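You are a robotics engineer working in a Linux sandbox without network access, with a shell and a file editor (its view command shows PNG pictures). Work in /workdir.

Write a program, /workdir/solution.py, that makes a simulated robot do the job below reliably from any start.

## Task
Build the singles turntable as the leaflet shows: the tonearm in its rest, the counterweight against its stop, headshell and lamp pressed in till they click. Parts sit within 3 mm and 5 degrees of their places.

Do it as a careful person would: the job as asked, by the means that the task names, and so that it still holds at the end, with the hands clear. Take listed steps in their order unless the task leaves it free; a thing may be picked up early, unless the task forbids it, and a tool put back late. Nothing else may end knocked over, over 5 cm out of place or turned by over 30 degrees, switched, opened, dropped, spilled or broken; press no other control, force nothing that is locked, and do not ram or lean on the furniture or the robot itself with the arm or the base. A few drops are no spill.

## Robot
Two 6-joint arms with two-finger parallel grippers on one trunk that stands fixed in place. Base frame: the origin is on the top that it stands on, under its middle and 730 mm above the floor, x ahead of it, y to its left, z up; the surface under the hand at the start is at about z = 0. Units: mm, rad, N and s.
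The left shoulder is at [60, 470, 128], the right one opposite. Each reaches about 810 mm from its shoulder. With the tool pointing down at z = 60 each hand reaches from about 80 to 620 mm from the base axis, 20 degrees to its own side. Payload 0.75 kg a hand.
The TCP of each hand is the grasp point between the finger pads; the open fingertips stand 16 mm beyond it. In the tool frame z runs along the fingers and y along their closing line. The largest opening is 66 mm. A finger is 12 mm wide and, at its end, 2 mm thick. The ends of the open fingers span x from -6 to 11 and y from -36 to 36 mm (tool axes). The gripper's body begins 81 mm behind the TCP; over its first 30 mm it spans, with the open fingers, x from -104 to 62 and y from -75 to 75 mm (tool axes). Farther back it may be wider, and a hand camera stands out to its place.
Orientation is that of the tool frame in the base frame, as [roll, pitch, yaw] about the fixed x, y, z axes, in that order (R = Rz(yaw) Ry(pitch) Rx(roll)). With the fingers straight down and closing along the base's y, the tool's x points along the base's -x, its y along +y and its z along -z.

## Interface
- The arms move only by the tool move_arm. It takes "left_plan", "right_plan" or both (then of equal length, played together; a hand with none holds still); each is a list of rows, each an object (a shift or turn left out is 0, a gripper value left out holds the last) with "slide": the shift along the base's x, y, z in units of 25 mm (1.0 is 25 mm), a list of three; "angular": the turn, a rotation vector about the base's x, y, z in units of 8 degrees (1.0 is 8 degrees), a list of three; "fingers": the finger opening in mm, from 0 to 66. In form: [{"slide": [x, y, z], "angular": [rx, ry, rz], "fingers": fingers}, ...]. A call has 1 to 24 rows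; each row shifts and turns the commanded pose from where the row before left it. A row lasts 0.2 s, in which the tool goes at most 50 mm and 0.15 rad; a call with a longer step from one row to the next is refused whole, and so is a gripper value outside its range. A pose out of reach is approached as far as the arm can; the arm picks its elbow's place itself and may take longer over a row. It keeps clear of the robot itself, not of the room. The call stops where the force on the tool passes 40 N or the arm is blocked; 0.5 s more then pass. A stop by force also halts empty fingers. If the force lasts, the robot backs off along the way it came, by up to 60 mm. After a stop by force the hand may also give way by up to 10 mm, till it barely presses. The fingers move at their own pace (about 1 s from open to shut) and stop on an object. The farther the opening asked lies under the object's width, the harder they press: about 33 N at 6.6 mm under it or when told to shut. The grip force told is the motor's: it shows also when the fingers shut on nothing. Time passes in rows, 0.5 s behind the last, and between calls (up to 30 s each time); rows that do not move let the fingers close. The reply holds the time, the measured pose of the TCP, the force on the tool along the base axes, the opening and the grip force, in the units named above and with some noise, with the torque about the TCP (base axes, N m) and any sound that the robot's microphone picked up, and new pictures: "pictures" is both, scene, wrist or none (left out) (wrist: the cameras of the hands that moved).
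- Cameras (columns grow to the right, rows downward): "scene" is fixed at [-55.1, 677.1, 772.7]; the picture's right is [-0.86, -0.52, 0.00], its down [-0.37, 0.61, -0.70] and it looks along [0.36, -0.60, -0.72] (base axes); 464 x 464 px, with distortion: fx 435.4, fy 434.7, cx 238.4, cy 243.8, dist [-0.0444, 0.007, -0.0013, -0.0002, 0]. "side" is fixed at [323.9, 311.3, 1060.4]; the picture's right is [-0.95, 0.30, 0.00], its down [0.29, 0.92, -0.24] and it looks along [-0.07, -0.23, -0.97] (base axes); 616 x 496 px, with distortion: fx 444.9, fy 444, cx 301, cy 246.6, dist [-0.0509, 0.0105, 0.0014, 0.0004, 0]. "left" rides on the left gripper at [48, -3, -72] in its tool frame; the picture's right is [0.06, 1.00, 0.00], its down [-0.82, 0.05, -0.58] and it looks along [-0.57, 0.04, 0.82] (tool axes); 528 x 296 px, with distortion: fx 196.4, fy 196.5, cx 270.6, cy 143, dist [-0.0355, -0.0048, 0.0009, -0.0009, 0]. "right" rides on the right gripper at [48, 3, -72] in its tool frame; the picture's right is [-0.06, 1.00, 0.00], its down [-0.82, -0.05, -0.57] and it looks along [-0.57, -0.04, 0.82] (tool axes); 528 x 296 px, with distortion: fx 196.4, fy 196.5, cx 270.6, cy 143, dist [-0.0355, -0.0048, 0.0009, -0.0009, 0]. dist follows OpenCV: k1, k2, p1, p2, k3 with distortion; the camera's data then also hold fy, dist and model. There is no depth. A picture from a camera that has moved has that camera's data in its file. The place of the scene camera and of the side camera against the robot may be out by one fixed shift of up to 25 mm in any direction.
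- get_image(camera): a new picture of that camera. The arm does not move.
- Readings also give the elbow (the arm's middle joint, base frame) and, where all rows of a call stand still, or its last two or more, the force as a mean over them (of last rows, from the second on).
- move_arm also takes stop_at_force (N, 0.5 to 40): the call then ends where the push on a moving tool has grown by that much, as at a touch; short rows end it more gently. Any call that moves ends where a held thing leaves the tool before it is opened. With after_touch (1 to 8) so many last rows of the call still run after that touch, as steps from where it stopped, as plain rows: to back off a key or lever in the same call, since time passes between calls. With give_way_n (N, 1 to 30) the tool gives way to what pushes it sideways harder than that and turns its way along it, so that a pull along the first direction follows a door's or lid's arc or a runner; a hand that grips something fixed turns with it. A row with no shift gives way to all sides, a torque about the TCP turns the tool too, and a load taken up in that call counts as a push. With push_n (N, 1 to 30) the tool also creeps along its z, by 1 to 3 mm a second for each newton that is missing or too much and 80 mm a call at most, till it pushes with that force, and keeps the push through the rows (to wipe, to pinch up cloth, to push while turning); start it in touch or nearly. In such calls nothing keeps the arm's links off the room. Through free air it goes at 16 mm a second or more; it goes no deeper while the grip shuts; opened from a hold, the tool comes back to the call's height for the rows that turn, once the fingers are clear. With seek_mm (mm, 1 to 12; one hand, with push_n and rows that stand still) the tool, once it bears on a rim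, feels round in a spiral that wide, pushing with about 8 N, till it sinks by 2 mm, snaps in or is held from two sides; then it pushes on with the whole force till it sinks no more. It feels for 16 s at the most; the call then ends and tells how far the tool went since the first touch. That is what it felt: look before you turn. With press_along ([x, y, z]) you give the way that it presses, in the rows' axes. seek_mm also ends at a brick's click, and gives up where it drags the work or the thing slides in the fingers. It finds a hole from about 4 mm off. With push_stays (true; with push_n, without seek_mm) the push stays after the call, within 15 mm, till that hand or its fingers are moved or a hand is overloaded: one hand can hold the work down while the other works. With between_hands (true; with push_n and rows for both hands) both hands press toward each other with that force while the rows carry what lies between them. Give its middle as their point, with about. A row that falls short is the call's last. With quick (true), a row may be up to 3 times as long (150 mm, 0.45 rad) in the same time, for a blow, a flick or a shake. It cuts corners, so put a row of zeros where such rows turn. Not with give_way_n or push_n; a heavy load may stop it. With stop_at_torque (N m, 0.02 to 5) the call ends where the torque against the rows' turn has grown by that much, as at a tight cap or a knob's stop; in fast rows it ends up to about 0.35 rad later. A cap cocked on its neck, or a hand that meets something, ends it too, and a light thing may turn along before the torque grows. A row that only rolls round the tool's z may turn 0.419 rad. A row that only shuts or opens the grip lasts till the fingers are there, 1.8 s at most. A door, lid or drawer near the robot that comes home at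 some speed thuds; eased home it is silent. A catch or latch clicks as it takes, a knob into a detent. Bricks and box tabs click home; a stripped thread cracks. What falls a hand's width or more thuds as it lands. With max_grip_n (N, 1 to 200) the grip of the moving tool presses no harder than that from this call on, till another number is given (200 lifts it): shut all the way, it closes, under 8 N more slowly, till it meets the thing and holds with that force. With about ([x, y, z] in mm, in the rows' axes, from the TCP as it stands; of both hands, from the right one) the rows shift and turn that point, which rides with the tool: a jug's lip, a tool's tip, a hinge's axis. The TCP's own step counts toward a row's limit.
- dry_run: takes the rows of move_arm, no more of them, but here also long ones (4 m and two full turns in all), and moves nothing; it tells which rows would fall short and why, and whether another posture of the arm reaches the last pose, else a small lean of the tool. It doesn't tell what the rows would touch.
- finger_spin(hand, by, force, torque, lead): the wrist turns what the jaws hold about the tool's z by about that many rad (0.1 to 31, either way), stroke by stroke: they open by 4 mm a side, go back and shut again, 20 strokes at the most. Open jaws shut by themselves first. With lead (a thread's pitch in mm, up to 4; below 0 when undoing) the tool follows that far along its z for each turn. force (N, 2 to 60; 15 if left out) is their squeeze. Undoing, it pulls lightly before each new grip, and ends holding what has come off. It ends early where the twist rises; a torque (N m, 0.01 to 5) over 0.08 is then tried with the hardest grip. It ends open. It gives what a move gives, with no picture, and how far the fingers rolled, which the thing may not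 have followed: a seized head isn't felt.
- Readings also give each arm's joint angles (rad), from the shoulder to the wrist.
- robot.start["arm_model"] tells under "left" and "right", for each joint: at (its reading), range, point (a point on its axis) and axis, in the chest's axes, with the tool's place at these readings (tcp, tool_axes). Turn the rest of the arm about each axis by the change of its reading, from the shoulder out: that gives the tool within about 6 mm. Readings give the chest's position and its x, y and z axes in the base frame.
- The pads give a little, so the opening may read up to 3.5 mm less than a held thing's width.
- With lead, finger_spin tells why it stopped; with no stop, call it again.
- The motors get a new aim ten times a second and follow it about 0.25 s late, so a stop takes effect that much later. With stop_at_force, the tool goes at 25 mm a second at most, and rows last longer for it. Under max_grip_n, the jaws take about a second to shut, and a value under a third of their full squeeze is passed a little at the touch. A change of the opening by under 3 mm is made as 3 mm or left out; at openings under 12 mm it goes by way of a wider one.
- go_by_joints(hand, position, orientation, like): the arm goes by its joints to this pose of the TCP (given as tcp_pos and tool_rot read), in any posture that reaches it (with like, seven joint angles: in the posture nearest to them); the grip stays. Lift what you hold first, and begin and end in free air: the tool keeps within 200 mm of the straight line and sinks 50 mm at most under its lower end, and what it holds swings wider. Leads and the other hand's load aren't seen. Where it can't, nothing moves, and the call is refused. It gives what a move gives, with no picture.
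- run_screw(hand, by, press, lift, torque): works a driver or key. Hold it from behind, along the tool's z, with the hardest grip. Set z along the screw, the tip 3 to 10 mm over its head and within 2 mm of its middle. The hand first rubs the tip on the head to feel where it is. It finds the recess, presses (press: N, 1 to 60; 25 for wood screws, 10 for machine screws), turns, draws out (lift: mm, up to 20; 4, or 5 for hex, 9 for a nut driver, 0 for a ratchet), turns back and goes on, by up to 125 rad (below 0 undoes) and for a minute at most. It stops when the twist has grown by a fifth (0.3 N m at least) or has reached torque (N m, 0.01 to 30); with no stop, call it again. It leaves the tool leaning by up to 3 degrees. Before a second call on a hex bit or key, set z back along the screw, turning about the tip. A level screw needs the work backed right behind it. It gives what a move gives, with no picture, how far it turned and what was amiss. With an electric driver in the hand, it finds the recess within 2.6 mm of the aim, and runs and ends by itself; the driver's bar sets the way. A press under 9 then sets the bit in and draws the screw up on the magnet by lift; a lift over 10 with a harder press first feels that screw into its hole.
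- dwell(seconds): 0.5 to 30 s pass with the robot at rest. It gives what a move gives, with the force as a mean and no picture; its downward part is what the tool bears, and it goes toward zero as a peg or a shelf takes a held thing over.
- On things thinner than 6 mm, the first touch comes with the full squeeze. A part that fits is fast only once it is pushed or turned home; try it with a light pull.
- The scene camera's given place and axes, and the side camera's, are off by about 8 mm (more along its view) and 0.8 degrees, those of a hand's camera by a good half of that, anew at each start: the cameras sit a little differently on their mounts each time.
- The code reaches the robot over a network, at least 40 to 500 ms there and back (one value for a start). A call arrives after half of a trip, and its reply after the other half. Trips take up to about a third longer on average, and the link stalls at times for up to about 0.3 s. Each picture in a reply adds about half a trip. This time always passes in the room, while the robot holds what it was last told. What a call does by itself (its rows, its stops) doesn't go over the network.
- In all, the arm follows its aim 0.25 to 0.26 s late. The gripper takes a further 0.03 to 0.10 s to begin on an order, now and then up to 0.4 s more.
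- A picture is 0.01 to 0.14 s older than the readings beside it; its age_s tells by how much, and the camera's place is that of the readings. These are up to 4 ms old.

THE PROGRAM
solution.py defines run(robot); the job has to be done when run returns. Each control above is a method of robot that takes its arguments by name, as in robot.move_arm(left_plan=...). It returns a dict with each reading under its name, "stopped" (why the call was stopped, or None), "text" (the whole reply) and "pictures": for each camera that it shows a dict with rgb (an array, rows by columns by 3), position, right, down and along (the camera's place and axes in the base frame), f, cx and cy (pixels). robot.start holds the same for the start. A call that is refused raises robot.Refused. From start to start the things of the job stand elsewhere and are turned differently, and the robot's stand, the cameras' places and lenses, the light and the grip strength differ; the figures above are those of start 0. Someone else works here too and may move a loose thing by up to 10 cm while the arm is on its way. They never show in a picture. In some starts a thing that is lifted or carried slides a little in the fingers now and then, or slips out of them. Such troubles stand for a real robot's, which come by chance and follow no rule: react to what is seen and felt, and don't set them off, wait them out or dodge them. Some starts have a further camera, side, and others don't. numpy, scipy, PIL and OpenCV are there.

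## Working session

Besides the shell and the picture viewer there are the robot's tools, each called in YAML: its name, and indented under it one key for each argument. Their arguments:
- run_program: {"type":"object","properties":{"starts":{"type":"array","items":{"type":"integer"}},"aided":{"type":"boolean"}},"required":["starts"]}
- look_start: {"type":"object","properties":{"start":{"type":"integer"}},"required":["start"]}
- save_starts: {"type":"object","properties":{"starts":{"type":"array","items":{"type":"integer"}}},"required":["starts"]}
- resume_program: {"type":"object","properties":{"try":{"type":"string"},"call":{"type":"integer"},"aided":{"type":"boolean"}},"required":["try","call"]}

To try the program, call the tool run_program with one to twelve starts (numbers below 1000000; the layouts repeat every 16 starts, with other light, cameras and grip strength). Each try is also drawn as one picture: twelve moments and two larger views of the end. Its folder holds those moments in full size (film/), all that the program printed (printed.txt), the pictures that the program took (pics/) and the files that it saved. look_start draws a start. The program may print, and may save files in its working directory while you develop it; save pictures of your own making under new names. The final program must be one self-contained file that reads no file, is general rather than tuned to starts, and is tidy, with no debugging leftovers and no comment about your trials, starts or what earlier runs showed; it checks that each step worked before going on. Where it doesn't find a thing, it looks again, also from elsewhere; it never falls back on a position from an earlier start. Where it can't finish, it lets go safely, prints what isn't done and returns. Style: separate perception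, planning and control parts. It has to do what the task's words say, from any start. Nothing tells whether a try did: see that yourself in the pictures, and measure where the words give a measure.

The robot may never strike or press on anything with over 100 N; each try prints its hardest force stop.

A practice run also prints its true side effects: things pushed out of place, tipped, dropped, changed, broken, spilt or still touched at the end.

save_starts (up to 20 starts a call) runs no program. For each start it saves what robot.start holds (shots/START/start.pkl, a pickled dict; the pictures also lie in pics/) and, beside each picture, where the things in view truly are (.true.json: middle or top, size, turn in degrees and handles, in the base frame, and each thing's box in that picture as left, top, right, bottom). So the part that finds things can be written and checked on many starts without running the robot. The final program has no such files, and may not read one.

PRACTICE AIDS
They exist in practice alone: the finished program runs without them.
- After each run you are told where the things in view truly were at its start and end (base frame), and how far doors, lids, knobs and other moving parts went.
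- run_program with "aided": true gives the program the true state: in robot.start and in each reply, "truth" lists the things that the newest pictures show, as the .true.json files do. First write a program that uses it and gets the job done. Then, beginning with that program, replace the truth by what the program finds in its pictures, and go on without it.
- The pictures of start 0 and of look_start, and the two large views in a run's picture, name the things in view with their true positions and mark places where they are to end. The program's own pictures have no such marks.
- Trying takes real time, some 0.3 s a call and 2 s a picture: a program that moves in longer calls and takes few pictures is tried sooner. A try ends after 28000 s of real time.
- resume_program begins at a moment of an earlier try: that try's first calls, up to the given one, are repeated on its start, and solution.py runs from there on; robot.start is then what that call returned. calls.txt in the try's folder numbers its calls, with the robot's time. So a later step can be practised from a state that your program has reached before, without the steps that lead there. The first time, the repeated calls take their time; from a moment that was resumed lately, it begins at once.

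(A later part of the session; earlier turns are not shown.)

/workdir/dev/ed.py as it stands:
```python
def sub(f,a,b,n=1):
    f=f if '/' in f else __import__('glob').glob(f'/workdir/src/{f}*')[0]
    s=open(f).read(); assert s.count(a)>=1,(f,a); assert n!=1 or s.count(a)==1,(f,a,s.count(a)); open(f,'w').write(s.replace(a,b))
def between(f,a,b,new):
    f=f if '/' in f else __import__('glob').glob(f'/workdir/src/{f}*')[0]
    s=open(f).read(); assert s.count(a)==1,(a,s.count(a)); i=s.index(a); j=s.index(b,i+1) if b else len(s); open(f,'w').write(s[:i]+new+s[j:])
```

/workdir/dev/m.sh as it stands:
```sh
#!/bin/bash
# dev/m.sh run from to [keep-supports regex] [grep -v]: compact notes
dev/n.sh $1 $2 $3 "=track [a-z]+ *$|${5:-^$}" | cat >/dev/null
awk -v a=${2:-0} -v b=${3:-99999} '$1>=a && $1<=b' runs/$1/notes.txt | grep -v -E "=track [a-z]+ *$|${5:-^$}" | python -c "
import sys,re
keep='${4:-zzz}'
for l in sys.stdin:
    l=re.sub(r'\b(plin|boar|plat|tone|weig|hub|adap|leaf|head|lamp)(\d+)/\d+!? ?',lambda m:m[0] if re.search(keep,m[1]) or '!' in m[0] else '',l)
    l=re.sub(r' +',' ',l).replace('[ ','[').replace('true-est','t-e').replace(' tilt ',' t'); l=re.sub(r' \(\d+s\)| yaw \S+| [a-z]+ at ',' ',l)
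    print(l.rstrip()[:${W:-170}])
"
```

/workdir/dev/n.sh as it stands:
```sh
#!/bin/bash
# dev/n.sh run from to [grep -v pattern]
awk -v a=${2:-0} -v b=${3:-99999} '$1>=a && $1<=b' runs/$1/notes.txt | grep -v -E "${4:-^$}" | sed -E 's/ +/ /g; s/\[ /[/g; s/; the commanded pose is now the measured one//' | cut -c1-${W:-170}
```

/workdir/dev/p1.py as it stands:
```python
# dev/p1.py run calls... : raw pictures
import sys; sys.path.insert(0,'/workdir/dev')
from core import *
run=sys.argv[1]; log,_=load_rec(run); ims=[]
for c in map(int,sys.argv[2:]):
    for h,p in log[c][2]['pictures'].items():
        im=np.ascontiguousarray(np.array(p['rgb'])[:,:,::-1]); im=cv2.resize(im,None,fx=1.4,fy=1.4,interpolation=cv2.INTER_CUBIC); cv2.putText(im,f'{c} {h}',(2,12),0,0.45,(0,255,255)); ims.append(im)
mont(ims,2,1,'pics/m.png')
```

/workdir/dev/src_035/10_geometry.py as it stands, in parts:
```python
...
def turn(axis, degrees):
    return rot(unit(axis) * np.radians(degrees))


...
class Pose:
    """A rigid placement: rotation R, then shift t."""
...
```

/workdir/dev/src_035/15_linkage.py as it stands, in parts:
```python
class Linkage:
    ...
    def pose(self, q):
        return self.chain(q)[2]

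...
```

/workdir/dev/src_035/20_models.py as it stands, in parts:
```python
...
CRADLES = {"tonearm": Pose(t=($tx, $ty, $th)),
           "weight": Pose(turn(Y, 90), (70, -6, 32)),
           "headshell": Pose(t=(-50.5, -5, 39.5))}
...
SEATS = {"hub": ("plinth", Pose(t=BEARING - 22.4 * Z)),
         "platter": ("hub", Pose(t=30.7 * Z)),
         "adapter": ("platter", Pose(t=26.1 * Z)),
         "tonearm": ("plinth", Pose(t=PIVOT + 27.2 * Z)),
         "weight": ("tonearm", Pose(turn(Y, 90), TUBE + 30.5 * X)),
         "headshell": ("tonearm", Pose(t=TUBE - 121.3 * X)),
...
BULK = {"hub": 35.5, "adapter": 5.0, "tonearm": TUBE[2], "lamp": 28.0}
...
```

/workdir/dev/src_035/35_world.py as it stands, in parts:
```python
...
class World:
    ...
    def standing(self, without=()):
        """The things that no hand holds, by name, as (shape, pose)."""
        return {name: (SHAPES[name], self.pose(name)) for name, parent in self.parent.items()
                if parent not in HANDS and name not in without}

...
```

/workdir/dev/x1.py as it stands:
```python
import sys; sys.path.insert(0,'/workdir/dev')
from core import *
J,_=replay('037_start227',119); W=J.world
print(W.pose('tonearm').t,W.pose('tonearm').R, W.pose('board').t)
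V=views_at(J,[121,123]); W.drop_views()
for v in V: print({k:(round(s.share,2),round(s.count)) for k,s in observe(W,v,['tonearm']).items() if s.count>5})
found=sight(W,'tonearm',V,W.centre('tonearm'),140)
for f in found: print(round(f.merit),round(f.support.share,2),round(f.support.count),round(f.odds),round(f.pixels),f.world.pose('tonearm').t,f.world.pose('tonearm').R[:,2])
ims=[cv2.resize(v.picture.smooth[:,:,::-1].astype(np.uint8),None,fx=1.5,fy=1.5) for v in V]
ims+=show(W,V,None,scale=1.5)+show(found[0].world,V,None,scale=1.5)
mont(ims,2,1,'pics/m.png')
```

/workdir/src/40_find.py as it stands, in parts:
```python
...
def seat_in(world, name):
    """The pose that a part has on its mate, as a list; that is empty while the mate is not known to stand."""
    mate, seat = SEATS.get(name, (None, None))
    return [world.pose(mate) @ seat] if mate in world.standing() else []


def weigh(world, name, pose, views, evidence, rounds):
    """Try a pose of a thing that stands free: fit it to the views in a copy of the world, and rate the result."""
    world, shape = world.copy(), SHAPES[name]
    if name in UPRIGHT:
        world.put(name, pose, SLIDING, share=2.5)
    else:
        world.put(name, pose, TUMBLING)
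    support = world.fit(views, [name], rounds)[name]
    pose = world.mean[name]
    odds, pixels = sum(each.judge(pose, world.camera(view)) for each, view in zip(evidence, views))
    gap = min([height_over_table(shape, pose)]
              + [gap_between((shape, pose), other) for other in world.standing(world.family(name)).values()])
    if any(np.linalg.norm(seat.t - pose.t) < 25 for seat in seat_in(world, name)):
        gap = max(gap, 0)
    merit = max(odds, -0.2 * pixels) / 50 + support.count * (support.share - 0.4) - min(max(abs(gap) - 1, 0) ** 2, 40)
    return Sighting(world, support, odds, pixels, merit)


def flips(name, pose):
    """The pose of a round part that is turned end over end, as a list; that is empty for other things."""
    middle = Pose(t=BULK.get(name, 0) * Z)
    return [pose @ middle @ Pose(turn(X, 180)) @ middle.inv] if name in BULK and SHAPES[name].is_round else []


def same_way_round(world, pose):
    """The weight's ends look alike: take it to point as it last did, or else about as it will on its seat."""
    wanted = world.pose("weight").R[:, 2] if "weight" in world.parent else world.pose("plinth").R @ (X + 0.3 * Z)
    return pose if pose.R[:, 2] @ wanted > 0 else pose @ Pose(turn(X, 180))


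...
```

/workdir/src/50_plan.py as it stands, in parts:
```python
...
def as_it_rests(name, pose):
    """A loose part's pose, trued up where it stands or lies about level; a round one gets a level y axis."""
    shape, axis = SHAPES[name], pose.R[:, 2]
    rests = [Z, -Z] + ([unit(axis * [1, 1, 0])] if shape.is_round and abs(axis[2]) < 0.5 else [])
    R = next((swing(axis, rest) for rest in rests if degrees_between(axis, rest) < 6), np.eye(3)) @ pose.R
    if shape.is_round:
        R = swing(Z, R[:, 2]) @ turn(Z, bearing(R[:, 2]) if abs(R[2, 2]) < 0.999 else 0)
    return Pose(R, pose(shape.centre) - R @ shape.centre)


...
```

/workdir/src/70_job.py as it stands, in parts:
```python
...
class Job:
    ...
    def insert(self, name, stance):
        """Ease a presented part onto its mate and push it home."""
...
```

View /workdir/pics/m.png

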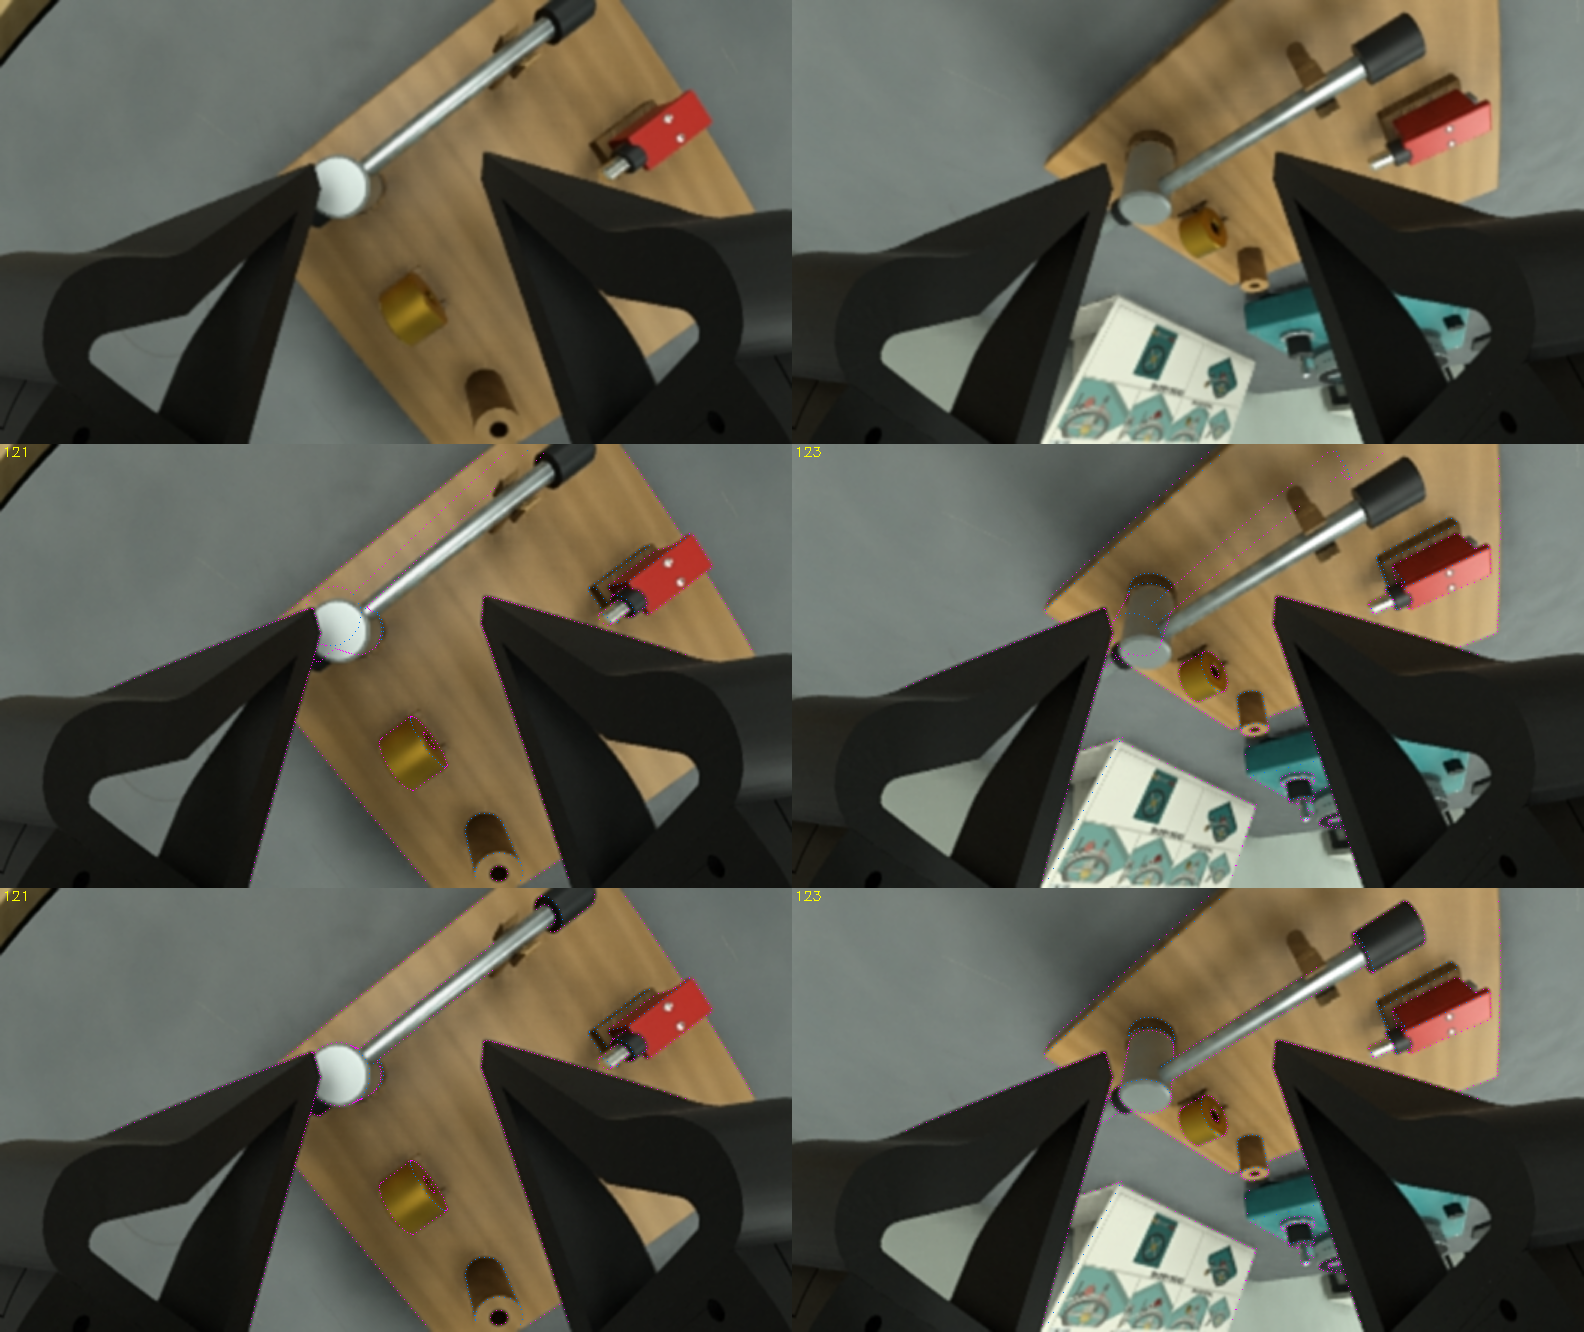

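```bash
cd /workdir && grep -n "TUBE\|BULK" src/20_models.py; grep -n -A12 "^TONEARM" solution.py; sed -n 130,140p src/20_models.py; grep -n "seat_in\|flips(" src/*.py dev/*.py; cat src/35_world.py | sed -n 1,400p
```

```text
23:TUBE = np.array([0, 0, $tz])
92:    rod(X, TUBE, $fr1, 0, $tubr, SILVER),
93:    rod(X, TUBE, $fr0, $fr1, $frr, BLACK),
94:    rod(X, TUBE, 9, $st1, $str, BLACK),
95:    rod(X, TUBE, $st1, $stub1, $stubr, STEEL)])
128:         "weight": ("tonearm", Pose(turn(Y, 90), TUBE + 30.5 * X)),
129:         "headshell": ("tonearm", Pose(t=TUBE - 121.3 * X)),
136:BULK = {"hub": 35.5, "adapter": 5.0, "tonearm": TUBE[2], "lamp": 28.0}
502:TONEARM = Shape([
503-    rod(Z, ORIGIN, 0, 37.7, 12.9, SILVER),
504-    rod(X, TUBE, -108.9, 0, 4.2, SILVER),
505-    rod(X, TUBE, -125.5, -108.9, 7.7, BLACK),
506-    rod(X, TUBE, 9, 19.7, 7.7, BLACK),
507-    rod(X, TUBE, 19.7, 48.8, 4.8, STEEL)])
508-
509-WEIGHT = Shape([
510-    rod(Z, ORIGIN, -10.3, 10.3, 15.8, BRASS),
511-    hole(Z, 10.3 * Z, 5),
512-    hole(-Z, -10.3 * Z, 5)], is_round=True)
513-
514-HEADSHELL = Shape([
         "lamp": ("plinth", Pose(t=SOCKET + 2.4 * Z))}

STOCKED_BOARD = Shape(BOARD.solids + [solid.placed(pose) for name, pose in CRADLES.items()
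                                      for solid in SHAPES[name].solids])

# The middle of some parts' bulk on their z axis: turned over about it, such a part looks much the same.
BULK = {"hub": 35.5, "adapter": 5.0, "tonearm": TUBE[2], "lamp": 28.0}

# The middle of a finger's end, the middle of its pad and the hand's camera, in the tool's frame with the fingers shut.
FINGERTIP = np.array([2.2, 0, 16])
PAD = np.array([2.2, 0, 9])
src/40_find.py:211:def seat_in(world, name):
src/40_find.py:229:    if any(np.linalg.norm(seat.t - pose.t) < 25 for seat in seat_in(world, name)):
src/40_find.py:235:def flips(name, pose):
src/40_find.py:251:    seats = [seat for seat in seat_in(world, name) if near is not None and np.linalg.norm(seat.t - near) < 100]
src/40_find.py:264:                  for pose in (level, *flips(name, best), *flips(name, level))]
src/40_find.py:306:    yield from flips(name, pose)
dev/solution_030.py:1274:def seat_in(world, name):
dev/solution_030.py:1292:    if any(np.linalg.norm(seat.t - pose.t) < 25 for seat in seat_in(world, name)):
dev/solution_030.py:1298:def flips(name, pose):
dev/solution_030.py:1308:    seats = [seat for seat in seat_in(world, name) if near is not None and np.linalg.norm(seat.t - near) < 100]
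dev/solution_030.py:1319:                  for pose in (level, *flips(name, best), *flips(name, level))]
dev/solution_030.py:1361:    yield from flips(name, pose)
dev/solution_036.py:1288:def seat_in(world, name):
dev/solution_036.py:1306:    if any(np.linalg.norm(seat.t - pose.t) < 25 for seat in seat_in(world, name)):
dev/solution_036.py:1312:def flips(name, pose):
dev/solution_036.py:1322:    seats = [seat for seat in seat_in(world, name) if near is not None and np.linalg.norm(seat.t - near) < 100]
dev/solution_036.py:1333:                  for pose in (level, *flips(name, best), *flips(name, level))]
dev/solution_036.py:1375:    yield from flips(name, pose)
HANDS = ("left", "right")
OTHER = {"left": "right", "right": "left"}
FINGER_NAMES = {hand: [f"{hand} finger {index}" for index in (0, 1)] for hand in HANDS}

# Rounds of a fit: each is a search width and the falling tolerances with which edges are matched, in pixels.
NEAR = ((9, (4, 2.5, 1.8)), (5, (1.8, 1.3)), (4, (1, 0.8, 0.8)))
FAR = ((36, (20, 14, 10)), (20, (9, 6, 4))) + NEAR


def spread(shift, angle):
    """The independent ways in which a pose may be off, one a column, from their sizes in mm and degrees."""
    return np.diag(np.r_[np.broadcast_to(shift, 3), np.radians(np.broadcast_to(angle, 3))])


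# How a thing may shift unseen: one that lies anyhow, and one that can only slide on the table.
TUMBLING = spread(4, 12)
SLIDING = spread((6, 6, 0.02), (0.01, 0.01, 3))


def slipping(held):
    """How a thing may shift in the fingers: it slides along the pads and turns about them."""
    lever = np.eye(6)
    lever[:3, 3:] = skew(PAD - held.t)
    return lever @ spread((4, 0.4, 4), (2.5, 10, 2.5))


@dataclass
class Posture:
    """What an arm's motors read."""
    angles: np.ndarray
    gap: float


@dataclass(eq=False)
class View:
    """A hand camera's picture with the postures that both arms had."""
    hand: str
    picture: Picture
    postures: dict


class World:
    """A joint estimate of where the things are and of how the arms and their cameras differ from the readings.

    Each entry of mean is a Pose or a vector and has its rows in one covariance. A thing's pose is kept in the
    frame of its parent: the base (None), a hand or the thing that it sits on. Each view has an entry for the error
    of its own. A thing's slack is the spread of a shift that it may undergo unseen.
    """

    WANDER = spread(0.9, 0.25)

    def __init__(self, linkages, mounts):
        self.linkages = linkages
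        self.mean, self.sizes, self.parent, self.slack, self.views = {}, {}, {}, {}, []
        self.covariance = np.zeros((0, 0))
        self.shunned = {hand: [] for hand in HANDS}     # the poses at which each hand has run into trouble
        for hand in HANDS:
            offsets, sags = np.radians([1.2, 1.2, 1.5, 3, 2, 2]), np.full(6, 0.008)
            self._add((hand, "joints"), np.zeros(12), np.diag(np.r_[offsets, sags]))
            self._add((hand, "tool"), Pose(), spread(2.0, 0.4))
            self._add((hand, "mount"), mounts[hand], spread(4.0, 0.4))

    # ---- bookkeeping

    def copy(self):
        other = copy.copy(self)
        for name in ("mean", "sizes", "parent", "slack", "views", "covariance"):
            setattr(other, name, getattr(self, name).copy())
        return other

    def adopt(self, other):
        vars(self).update(vars(other.copy()))

    def _rows(self, key):
        start = sum(itertools.islice(self.sizes.values(), list(self.sizes).index(key)))
        return slice(start, start + self.sizes[key])

    def _add(self, key, value, doubts):
        self.mean[key], self.sizes[key] = value, len(doubts)
        self.covariance = block_diag(self.covariance, doubts @ doubts.T)

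    def _drop(self, key):
        rows = self._rows(key)
        self.covariance = np.delete(np.delete(self.covariance, rows, 0), rows, 1)
        del self.mean[key], self.sizes[key]

    def doubt(self, key, doubts):
        self.covariance[self._rows(key), self._rows(key)] += doubts @ doubts.T

    def loosen(self, name, share=1.0):
        self.doubt(name, share * self.slack[name])

    def put(self, name, pose, slack, parent=None, share=1.0):
        """Set a thing anew, doubted by a share of its slack."""
        self.forget(name)
        self._add(name, pose, share * slack)
        self.parent[name], self.slack[name] = parent, slack

    def hold(self, name, hand, held):
        self.put(name, held, slipping(held), hand, 0.4)

    def forget(self, name):
        if name in self.parent:
            self._drop(name)
            del self.parent[name], self.slack[name]

    def add_view(self, view):
        """Take in a view; its error is the more like that of the hand's last view the nearer the two are."""
        last, share = self._last_view(view.hand, view.postures[view.hand].angles)
        self._add(view, np.zeros(6), np.sqrt(1 - share ** 2) * self.WANDER)
        if last:
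            old, new = self._rows(last), self._rows(view)
            self.mean[view] = share * self.mean[last]
            self.covariance[new] += share * self.covariance[old]
            self.covariance[:, new] += share * self.covariance[:, old]
        self.views.append(view)
        for name in self.parent:
            self.doubt(name, spread(0.04, 0.01))

    def drop_views(self):
        """Let go of all views but each hand's last."""
        last = {view.hand: view for view in self.views}.values()
        for view in self.views:
            if view not in last:
                self._drop(view)
        self.views = list(last)

    # ---- the arms

    def _last_view(self, hand, angles):
        for view in reversed(self.views):
            if view.hand == hand:
                then, now = map(self.linkages[hand].pose, (view.postures[hand].angles, angles))
                return view, 0.97 * np.exp(-now.apart(then, 250) / 200)
        return None, 0.0

    def _joint_errors(self, hand, angles):
        """How the offsets and the sags of the joints enter their true angles."""
        return np.hstack([np.eye(6), np.diag(self.linkages[hand].jacobian(angles)[2] / 300)])

    def tool(self, hand, angles, view=None):
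        """The tool's true pose at these readings."""
        last, share = (view, 1.0) if view else self._last_view(hand, angles)
        true = angles + self._joint_errors(hand, angles) @ self.mean[hand, "joints"]
        pose = self.linkages[hand].pose(true) @ self.mean[hand, "tool"]
        return pose.nudged(share * self.mean[last]) if last else pose

    def angles_for(self, hand, pose, like=None):
        """The readings at which the tool truly has this pose, or None out of reach."""
        linkage = self.linkages[hand]
        true = linkage.solve(pose @ self.mean[hand, "tool"].inv, like)
        if true is None:
            return None
        angles = true - self._joint_errors(hand, true) @ self.mean[hand, "joints"]
        for _ in range(2):
            slopes = linkage.jacobian(true) / [[200], [200], [200], [1], [1], [1]]
            miss = self.tool(hand, angles).step_to(pose) / [200, 200, 200, 1, 1, 1]
            angles = angles + np.linalg.solve(slopes.T @ slopes + 1e-4 * np.eye(6), slopes.T @ miss)
        return angles

    def view_tool(self, view, hand=None):
        hand = hand or view.hand
        return self.tool(hand, view.postures[hand].angles, view if hand == view.hand else None)

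    def camera(self, view):
        return self.view_tool(view) @ self.mean[view.hand, "mount"]

    # ---- the things

    def _parent_pose(self, name, view):
        parent = self.parent[name]
        return Pose() if parent is None else self.view_tool(view, parent) if parent in HANDS else self.pose(parent)

    def pose(self, name, view=None):
        """A thing's pose in the base frame; a held thing needs the view that tells its hand's posture."""
        return self._parent_pose(name, view) @ self.mean[name]

    def centre(self, name):
        return self.pose(name)(SHAPES[name].centre)

    def children(self, parent):
        return [name for name in self.parent if self.parent[name] == parent]

    def family(self, name):
        """A thing and all that rides on it."""
        return [name] + [rider for child in self.children(name) for rider in self.family(child)]

    def standing(self, without=()):
        """The things that no hand holds, by name, as (shape, pose)."""
        return {name: (SHAPES[name], self.pose(name)) for name, parent in self.parent.items()
                if parent not in HANDS and name not in without}

    def scene(self, view, without=()):
        """All that a view may show, by name, as (solids, pose)."""
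        things = {name: (SHAPES[name].solids, self.pose(name, view)) for name in self.parent if name not in without}
        things["mast"] = MAST.solids, Pose()
        for hand, posture in view.postures.items():
            tool = self.view_tool(view, hand)
            for index, (shape, pose) in enumerate(arm_parts(self.linkages[hand], posture.angles)):
                things[f"{hand} arm {index}"] = shape.solids, pose
            if hand != view.hand:
                things["other hand"] = GRIPPER.solids + ([] if self.children(hand) else SPAN.solids), tool
            if hand == view.hand or self.children(hand):
                for name, (shape, pose) in zip(FINGER_NAMES[hand], finger_parts(tool, posture.gap)):
                    things[name] = shape.solids, pose
        return things

    # ---- fitting to pictures

    def _linearise(self, view, names, search):
        """The edges of the named things in a view, and how they move in it with each entry of the estimate."""
        scene, camera = self.scene(view), self.camera(view)
        order, things = list(scene), list(scene.values())
        measure_cast(view.picture, things, camera)
        edges = Edges(view.picture, things, camera, [order.index(name) for name in names if name in scene], search)
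        if not len(edges.owner):
            return None
        slopes = edges.slopes(camera)

        def effect(origin, axes=np.eye(3)):
            return np.c_[slopes @ axes, np.cross(edges.world - origin, slopes) @ axes]

        jacobian = np.zeros((len(slopes), len(self.covariance)))
        jacobian[:, self._rows((view.hand, "mount"))] = -effect(camera.t, self.view_tool(view).R)
        edges.names = np.array(order, object)[edges.owner]
        for name in set(edges.names) & set(self.parent):
            own, link = edges.names == name, name
            while link in self.parent:
                jacobian[own, self._rows(link)] = effect(scene[link][1].t, self._parent_pose(link, view).R)[own]
                link = self.parent[link]
        for hand, posture in view.postures.items():
            carried = np.isin(edges.names, FINGER_NAMES[hand] + self.children(hand))[:, None] - 1.0 * (hand == view.hand)
            tool = self.view_tool(view, hand)
            last, share = (view, 1.0) if hand == view.hand else self._last_view(hand, posture.angles)
            by_joints = self.linkages[hand].jacobian(posture.angles) @ self._joint_errors(hand, posture.angles)
            jacobian[:, self._rows((hand, "tool"))] = carried * effect(tool.t, tool.R)
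            jacobian[:, self._rows((hand, "joints"))] = carried * effect(tool.t) @ by_joints
            if last:
                jacobian[:, self._rows(last)] = carried * effect(tool.t) * share
        _, solid, count = np.unique(edges.owner * 100 + edges.solid, return_inverse=True, return_counts=True)
        edges.weight = edges.trust / (1 + count[solid] / 40)
        return edges, jacobian

    def fit(self, views, names, rounds=NEAR):
        """Bring the estimate into line with the edges of the named things in the views, and tell each one's support."""
        prior = np.linalg.inv(self.covariance)
        total = np.zeros(len(prior))
        for search, blurs in rounds:
            seen = [pair for pair in (self._linearise(view, names, search) for view in views) if pair]
            step = np.zeros(len(prior))
            for blur in blurs:
                information, pull = prior.copy(), -prior @ total
                for edges, jacobian in seen:
                    offset, sure = edges.assign(jacobian @ step, blur)
                    weighted = jacobian * (0.6 * sure * edges.weight / blur ** 2)[:, None]
                    information += weighted.T @ jacobian
                    pull += weighted.T @ offset
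                step = np.linalg.solve(information, pull)
            total += step
            for key, value in self.mean.items():
                change = step[self._rows(key)]
                self.mean[key] = value.nudged(change) if isinstance(value, Pose) else value + change
        self.covariance = np.linalg.inv(information)
        self.covariance = (self.covariance + self.covariance.T) / 2
        found, count = dict.fromkeys(names, 0.0), dict.fromkeys(names, 0.0)
        for edges, jacobian in seen:
            sure = edges.assign(jacobian @ step, 0.9)[1]
            for name in names:
                own = edges.names == name
                found[name] += edges.trust[own] @ sure[own]
                count[name] += edges.trust[own].sum()
        return {name: Support(found[name] / max(count[name], 1e-6), count[name]) for name in names}


@dataclass
class Support:
    """The share of a thing's edges that the pictures bear out, and how many were in view."""
    share: float
    count: float

    @property
    def matched(self):
        return self.share * self.count

    @property
    def weak(self):
        return self.count > 15 and self.share < 0.6

    @property
    def denies(self):
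        return self.count > 15 and self.share < 0.3
```

```bash
cd /workdir && export OMP_NUM_THREADS=1 OPENBLAS_NUM_THREADS=1 && python - <<'E'
import sys; sys.path.insert(0,'dev')
from ed import *
between('40','def seat_in(world, name):','def weigh(','''def berths(world, name):
    """The poses that a part has on its mate and in its cradle, as far as those are known to stand."""
    places = [SEATS.get(name, (None, None)), ("board", CRADLES.get(name))]
    return [world.pose(base) @ pose for base, pose in places if pose and base in world.standing()]


''')
sub('40','for seat in seat_in(world, name)):\n        gap','for seat in berths(world, name)):\n        gap')
sub('40','seats = [seat for seat in seat_in(world, name) if','seats = [seat for seat in berths(world, name) if')
between('40','def flips(name, pose):','def same_way_round','''def flips(name, pose):
    """The pose of a part that is turned over, as a list; that is empty unless it then looks much the same."""
    middle = Pose(t=BULK.get(name, 0) * Z)
    return [pose @ middle @ Pose(turn(X, 180)) @ middle.inv] if name in BULK else []


''')
sub('40','''    yield from flips(name, pose)
''','''    if shape.is_round:
        yield from flips(name, pose)
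''')
E
python dev/x1.py; W=200 dev/m.sh 037_start227 256 467 "tone" "locate plinth|sight plinth"
```

```text
[ 375.43 -306.15   20.37] [[ 0.99 -0.17 -0.01]
 [ 0.16  0.96 -0.21]
 [ 0.04  0.21  0.98]] [ 314.2  -235.47   -0.04]
{'board': (np.float64(0.8), 105), 'weight': (np.float64(0.76), 50), 'headshell': (np.float64(0.72), 64), 'right finger 0': (np.float64(0.83), 82), 'right finger 1': (np.float64(0.86), 87)}
{'plinth': (np.float64(0.75), 50), 'board': (np.float64(0.77), 120), 'weight': (np.float64(0.81), 42), 'headshell': (np.float64(0.76), 64), 'leaflet': (np.float64(0.8), 12), 'platter': (np.float64(0.8), 8), 'right finger 0': (np.float64(0.84), 82), 'right finger 1': (np.float64(0.84), 86)}
253 0.74 262 8205 9364 [ 374.85 -306.6    25.97] [0.   0.01 1.  ]
251 0.74 260 8205 9364 [ 374.84 -306.57   25.94] [0. 0. 1.]
251 0.73 263 8214 9358 [ 374.85 -306.58   25.95] [0. 0. 1.]
250 0.74 254 8207 9362 [ 374.8  -306.9    26.02] [0.   0.01 1.  ]
194 0.6 274 6925 10055 [ 375.13 -307.58   85.01] [-0.    0.04 -1.  ]
192 0.59 278 6908 10054 [ 374.93 -307.67   85.1 ] [-0.    0.04 -1.  ]
190 0.59 278 6899 10061 [ 374.98 -307.77   85.06] [-0.    0.04 -1.  ]
189 0.59 277 6900 10049 [ 374.92 -307.71   85.01] [-0.    0.04 -1.  ]
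189 0.58 276 6914 10040 [ 374.93 -307.61   85.01] [-0.    0.04 -1.  ]
91 0.53 174 3459 4724 [ 374.84 -306.67   25.11] [0.02 0.02 1.  ]
69 0.43 164 3146 4681 [ 378.63 -304.34   27.6 ] [-0.05 -0.03  1.  ]
-65 0.25 220 -5813 8239 [ 377.77 -305.42   23.48] [-0.06 -0.06  1.  ]
 258 =look left tone65/75
 261 =look left tone67/51
 261 locate tonearm
 263 =look left
 265 =look left
 265 =sight tonearm [m205 s0.74/256 o0.7] [m18 s0.39/150 o0.2] [m-42 s0.31/111 o0.1]
 265 =locate tonearm [353.8 13. 94.6] t97.0 t-e [-2.8 -0. -0.6] t79
 265 =sits tonearm False aside 44.6 short 1.4 t97.0 [353.8 13. 94.6] t97.0 t-e [-2.8 -0. -0.6] t79
 265 take tonearm
 265 =choose_grip tonearm <left w25.8 d8 lean17 op44 c4.9> 6s
 265 grasp tonearm
 269 =track lamp [295.5 -79.2 8. ]
 269 =look left tone78/146
 271 =look left tone76/186
 272 =home_in left 0.91
 273 =grasp tonearm [-7.7 -0. 3.3] gap 24.8
 275 =look left tone56/196 | held [-7.9 0. 5.9] ax [52.6 1.1 22.6] gap 24.8 | [351.4 12.8 134.7] t99.9 t-e [-2.4 1.2 -11.7] t96
 275 =take tonearm [351.4 12.8 134.7] t99.9 t-e [-2.4 1.2 -11.7] t96
 275 hand_over tonearm
 277 =look left tone55/224 | held [-7.9 0.2 4.6] ax [50.7 0.5 26.7] gap 24.8 | [302.9 -20.3 208.1] t60.5 t-e [1.1 -5.7 -8.1] t106
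 277 grasp tonearm
 280 =look right tone55/96
 282 =look right tone53/125
 283 =home_in right 0.50
 284 =grasp tonearm [6.4 0. 29.5] gap 24.8
 287 =look right tone52/144 | held [6.6 -0. 30. ] ax [-11.2 0.1 -56.2] gap 24.8 | [301.5 -20.6 211.3] t58.8 t-e [1.5 -3.4 -9.3] t106
 287 =hand_over tonearm [301.5 -20.6 211.3] t58.8 t-e [1.5 -3.4 -9.3] t106
 287 =make_ready tonearm <right w25.8 d8 lean11 op44 c1.9> 33s
 287 present tonearm
 291 =look right tone46/139 | held [7.1 -0.1 30.1] ax [-11.7 0.4 -56.1] gap 24.8 | [359. -5.5 130.5] t0.4 t-e [1. -8.5 -0.5] t89
 291 look_across tonearm
 295 =look left tone50/91
 297 =look_across tonearm [358.7 -4. 126.2] t0.6 t-e [1.3 -9. 2.8] t90
 299 =look right tone48/138 | held [6.7 -0.2 30.8] ax [-11.4 0.5 -56.2] gap 24.8 | [361.5 -5.9 121.3] t0.4 t-e [-0.5 -9.1 -0.3] t89
 301 =look right tone49/136 | held [7.2 -0.3 30.3] ax [-12.2 0.6 -56. ] gap 24.8 | [358.9 -5.7 119.9] t0.9 t-e [0.1 -9.3 -0.9] t90
 304 =home_in right 1.04
 304 =present tonearm aside 1.0 short 22.6 t0.1
 304 insert tonearm
 306 =press right 4N aside 1.4 short 18.2 t1.3 gap 24.8
 307 =look right tone47/138 | held [7.2 -0.3 30.1] ax [-12.1 0.6 -56. ] gap 24.8 | [358.7 -7.1 110.6] t1.4 t-e [0.3 -7.9 -0.6] t91
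 311 =home_in right 1.38 8s
 313 =press right 4N aside 3.3 short 20.9 t1.6 gap 24.8
 314 =look right tone49/140 | held [7.3 -0.3 30. ] ax [-12.1 0.6 -56. ] gap 24.8 | [362.3 -6.2 113.9] t1.6 t-e [0.7 -7.8 -0.9] t91
 316 =home_in right 0.75
 318 =press right 4N aside 3.4 short -0.2 t1.1 gap 24.8
 319 =look right tone50/132 | held [7. -0.1 30.2] ax [-11.7 0.2 -56.1] gap 24.8 | [358.1 -7.6 91.8] t1.7 t-e [0.9 -7.4 -0.8] t91
 320 =push right 7N off [-0.1 -0.6 1.3] [0.3 -0.1 -0.1] F[-6.9, -12.6, -0.2] aside 4.1 short 1.1 t0.9
 321 =insert tonearm aside 4.1 short 1.1 t0.9
 321 release tonearm
 324 =look right tone47/92
 324 UNABLE release tonearm : the tonearm does not seem to sit right
 324 fit tonearm
 327 =look right tone54/18
 330 =look right tone35/44
 330 locate tonearm
 332 =look right
 335 =look right
 335 =sight tonearm [m198 s0.77/214 o0.8] [m197 s0.77/213 o0.8] [m195 s0.76/214 o0.8]
 335 =locate tonearm [359.2 -15.7 90.2] t2.4 t-e [-1.2 1.7 -0.2] t92
 335 =sits tonearm False aside 23.4 short -3.8 t2.4 [359.2 -15.7 90.2] t2.4 t-e [-1.2 1.7 -0.2] t92
 335 take tonearm
 335 =choose_grip tonearm <right w25.8 d4 lean20 op44 c1.2>
 335 grasp tonearm
 338 =look right tone74/101
 340 =look right tone73/123
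 341 =home_in right 0.82
 342 =grasp tonearm [9.2 0. 22.5] gap 25.2
 344 =look right tone74/142 | held [8.1 -0.1 21.1] ax [-17.9 0.2 -54.4] gap 25.2 | [359. -14.7 134.6] t1.3 t-e [-1. 1.7 -0.6] t92
 344 =take tonearm [359. -14.7 134.6] t1.3 t-e [-1. 1.7 -0.6] t92
 344 =make_ready tonearm <right w25.8 d4 lean18 op44 c1.5>
 344 present tonearm
 346 =look right tone73/143 | held [7.8 -0.1 21.4] ax [-17.3 0.1 -54.6] gap 25.2 | [358.6 -4.8 130.1] t0.7 t-e [-0.6 0.8 -0.1] t90
 346 look_across tonearm
 349 =look left tone39/82
 351 =look_across tonearm [359.2 -4.1 129.4] t0.7 t-e [-1.2 2.1 -0.4] t90
 353 =look right tone72/142 | held [7.8 -0. 21.5] ax [-17.7 -0.1 -54.5] gap 25.2 | [358.7 -3.6 123.1] t0.7 t-e [-0.7 0.6 -1.1] t91
 355 =home_in right 1.37
 355 =present tonearm aside 0.3 short 23.9 t0.3
 355 insert tonearm
 357 =press right 4N aside 0.3 short 19.4 t1.1 gap 25.2
 358 =look right tone72/140 | held [8.2 -0. 20.9] ax [-18.5 0.1 -54.2] gap 25.2 | [358.6 -5.2 112.1] t0.9 t-e [-0.6 0.2 -2.1] t91
 361 =home_in right 0.99
 363 =press right 4N aside 0.9 short 20.9 t1.0 gap 25.2
 364 =look right tone73/139 | held [8.4 -0. 20.7] ax [-19.2 0.2 -54. ] gap 25.2 | [359.8 -5.5 113.4] t1.4 t-e [-0.8 0.5 -2.4] t90
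 364 UNABLE insert tonearm : the tonearm has shifted in the fingers
 365 =withdraw tonearm aside 1.0 short 35.6 t1.3
 365 fit tonearm
 369 =look left
 372 =look left
 372 =make_ready tonearm <right w25.8 d4 lean20 op44 c1.5>
 372 present tonearm
 377 =look right tone75/143 | held [8.4 -0. 20.5] ax [-19.6 0.2 -53.9] gap 25.2 | [358.8 -6.8 132.8] t0.2 t-e [-0.8 0.8 -2.8] t91
 377 look_across tonearm
 380 =look left tone42/84
 382 =look_across tonearm [359.4 -4.6 133.4] t3.2 t-e [-0.4 0.6 -3.4] t92
 384 =look right tone74/141 | held [8.5 -0.1 20.4] ax [-19.8 0.3 -53.8] gap 25.2 | [359.2 -5.2 119.1] t2.8 t-e [-0.2 1.2 -2.1] t95
 386 =look right tone72/143 | held [8.6 -0.1 20.3] ax [-20.1 0.4 -53.7] gap 25.2 | [358.7 -5.6 121.5] t0.3 t-e [-0.7 0.6 -2.5] t92
 390 =home_in right 2.03 9s
 390 =present tonearm aside 0.6 short 21.0 t0.1
 390 insert tonearm
 392 =press right 4N aside 0.4 short 20.1 t0.2 gap 25.2
 393 =look right tone73/138 | held [9.1 -0.1 19.7] ax [-22.7 0.5 -52.6] gap 25.2 | [359.5 -5.9 114.3] t2.7 t-e [-0.5 0.9 -3.3] t89
 393 UNABLE insert tonearm : the tonearm has shifted in the fingers
 394 =withdraw tonearm aside 1.4 short 35.3 t2.6
 394 fit tonearm
 398 =look left
 401 =look left
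 401 =make_ready tonearm <right w25.8 d4 lean23 op44 c1.6>
 401 present tonearm
 406 =look right tone75/135 | held [9. -0.1 19.8] ax [-22.6 0.4 -52.6] gap 25.2 | [358.3 -5.2 133.2] t0.8 t-e [-0.3 1.2 -3.2] t92
 406 look_across tonearm
 409 =look left tone43/81
 411 =look_across tonearm [359. -3.5 133. ] t2.7 t-e [-1. 1.5 -3. ] t92
 413 =look right tone74/139 | held [8.9 -0. 20. ] ax [-23. 0.2 -52.5] gap 25.2 | [358.4 -5.1 118.3] t2.0 t-e [-1.4 1.1 -3.3] t94
 414 =home_in right 0.41
 414 =present tonearm aside 0.4 short 22.9 t0.1
 414 insert tonearm
 416 =press right 4N aside 0.5 short 11.3 t0.3 gap 25.2
 417 =track tonearm [10.4 -0.2 18. ]
 417 =look right tone70/119 | held [10.4 -0.2 18. ] ax [-30.3 1.1 -48.6] gap 25.2 | [360.1 -8.3 109.7] t8.2 t-e [-0.1 0.3 -2.7] t83
 418 =push right 7N off [-0.1 -0.2 -0. ] [0.2 -0. 0.1] F[1.1, 2.7, 3.5] aside 6.1 short 12.7 t8.2
 419 =insert tonearm aside 6.1 short 12.7 t8.2
 419 release tonearm
 422 =look right tone78/97
 422 =release tonearm aside 5.9 short 3.8 t2.9
 422 =sits tonearm False aside 5.9 short 3.8 t2.9 [360.2 -8.4 97.5] t3.0 t-e [-2.2 1.4 0.5] t87
 422 UNABLE fit tonearm : the tonearm does not seem to sit right
 422 fit tonearm
 425 =look right tone84/17
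 428 =look right tone79/45
 428 locate tonearm
 430 =look right
 433 =look right
 433 =sight tonearm [m242 s0.79/251 o0.8] [m241 s0.79/248 o0.8] [m241 s0.79/249 o0.8]
 433 =locate tonearm [359.8 -8.3 97.9] t3.9 t-e [-1.8 1.3 0.1] t87
 433 =sits tonearm False aside 6.2 short 3.5 t3.9 [359.8 -8.3 97.9] t3.9 t-e [-1.8 1.3 0.1] t87
 433 take tonearm
 433 =choose_grip tonearm <right w25.8 d4 lean20 op44 c1.5>
 433 grasp tonearm
 436 =look right tone74/94
 438 =look right tone75/122
 439 =home_in right 0.90
 440 =grasp tonearm [9.2 0. 22.1] gap 25.2
 441 =withdraw tonearm aside 4.9 short 34.8 t0.5
 442 =look right tone73/138 | held [11.6 0. 22.3] ax [-23.9 -0.2 -52.1] gap 25.2 | [359.8 -7.7 129.1] t5.1 t-e [-0.8 0.7 -3.1] t87
 442 =take tonearm [359.8 -7.7 129.1] t5.1 t-e [-0.8 0.7 -3.1] t87
 442 =make_ready tonearm <right w25.8 d4 lean25 op44 c1.8>
 442 present tonearm
 444 =look right tone73/135 | held [11.5 0.1 22.4] ax [-24.1 -0.3 -52. ] gap 25.2 | [358.8 -5.2 127. ] t0.4 t-e [-0.8 0.2 -3. ] t92
 444 look_across tonearm
 447 =track tonearm [13.3 0.2 29.1]
 447 =look left tone50/83
 449 =look_across tonearm [359. -6.7 123.1] t0.9 t-e [-2. 1.7 3.9] t92
 451 =track tonearm [11.4 0.1 22.6]
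 451 =look right tone75/137 | held [11.5 0.1 22.5] ax [-23.8 -0.4 -52.1] gap 25.2 | [358. -4.2 130.5] t0.5 t-e [-1. 1.2 -3.5] t92
 453 =look right tone72/137 | held [11.6 0.1 22.5] ax [-24.1 -0.4 -52. ] gap 25.2 | [359.4 -5.7 117.3] t0.5 t-e [-0.4 0.7 -3.3] t92
 459 =home_in right 2.49 12s
 459 =present tonearm aside 0.7 short 20.5 t0.1
 459 insert tonearm
 461 =press right 4N aside 0.4 short 8.6 t0.3 gap 25.2
 462 =look right tone73/125 | held [13.1 -0.1 21. ] ax [-29.3 0.4 -49.3] gap 25.2 | [358.8 -6.5 105. ] t5.7 t-e [0.2 0.5 -3. ] t86
 463 =push right 7N off [-0.3 -0.2 -0.2] [0.4 0.1 -0.1] F[2.0, 5.0, 3.9] aside 2.3 short 9.4 t5.9
 464 =insert tonearm aside 2.3 short 9.3 t5.9
 464 release tonearm
 467 =look right tone76/87
 467 =release tonearm aside 0.2 short -0.6 t0.2
 467 =sits tonearm True aside 0.2 short -0.6 t0.2 [358.7 -5.9 91.2] t0.2 t-e [-1.7 0.9 -0.2] t90
 467 fit weight
 467 locate weight
```

```bash
cd /workdir && export OMP_NUM_THREADS=1 OPENBLAS_NUM_THREADS=1 && ls runs/037_start227 | tr '\n' ' ' && python dev/p1.py 037_start227 271 275 277 287 291 299 319 324
```

```text
calls.txt film film.png notes.txt pics printed.txt rec.pkl snap100.pkl snap119.pkl snap147.pkl snap160.pkl snap169.pkl snap192.pkl snap215.pkl snap234.pkl snap24.pkl snap255.pkl snap287.pkl snap324.pkl snap344.pkl snap365.pkl snap372.pkl snap394.pkl snap40.pkl snap401.pkl snap422.pkl snap442.pkl snap467.pkl snap482.pkl snap497.pkl snap511.pkl snap528.pkl snap55.pkl snap559.pkl snap69.pkl snap86.pkl solution.py 
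```

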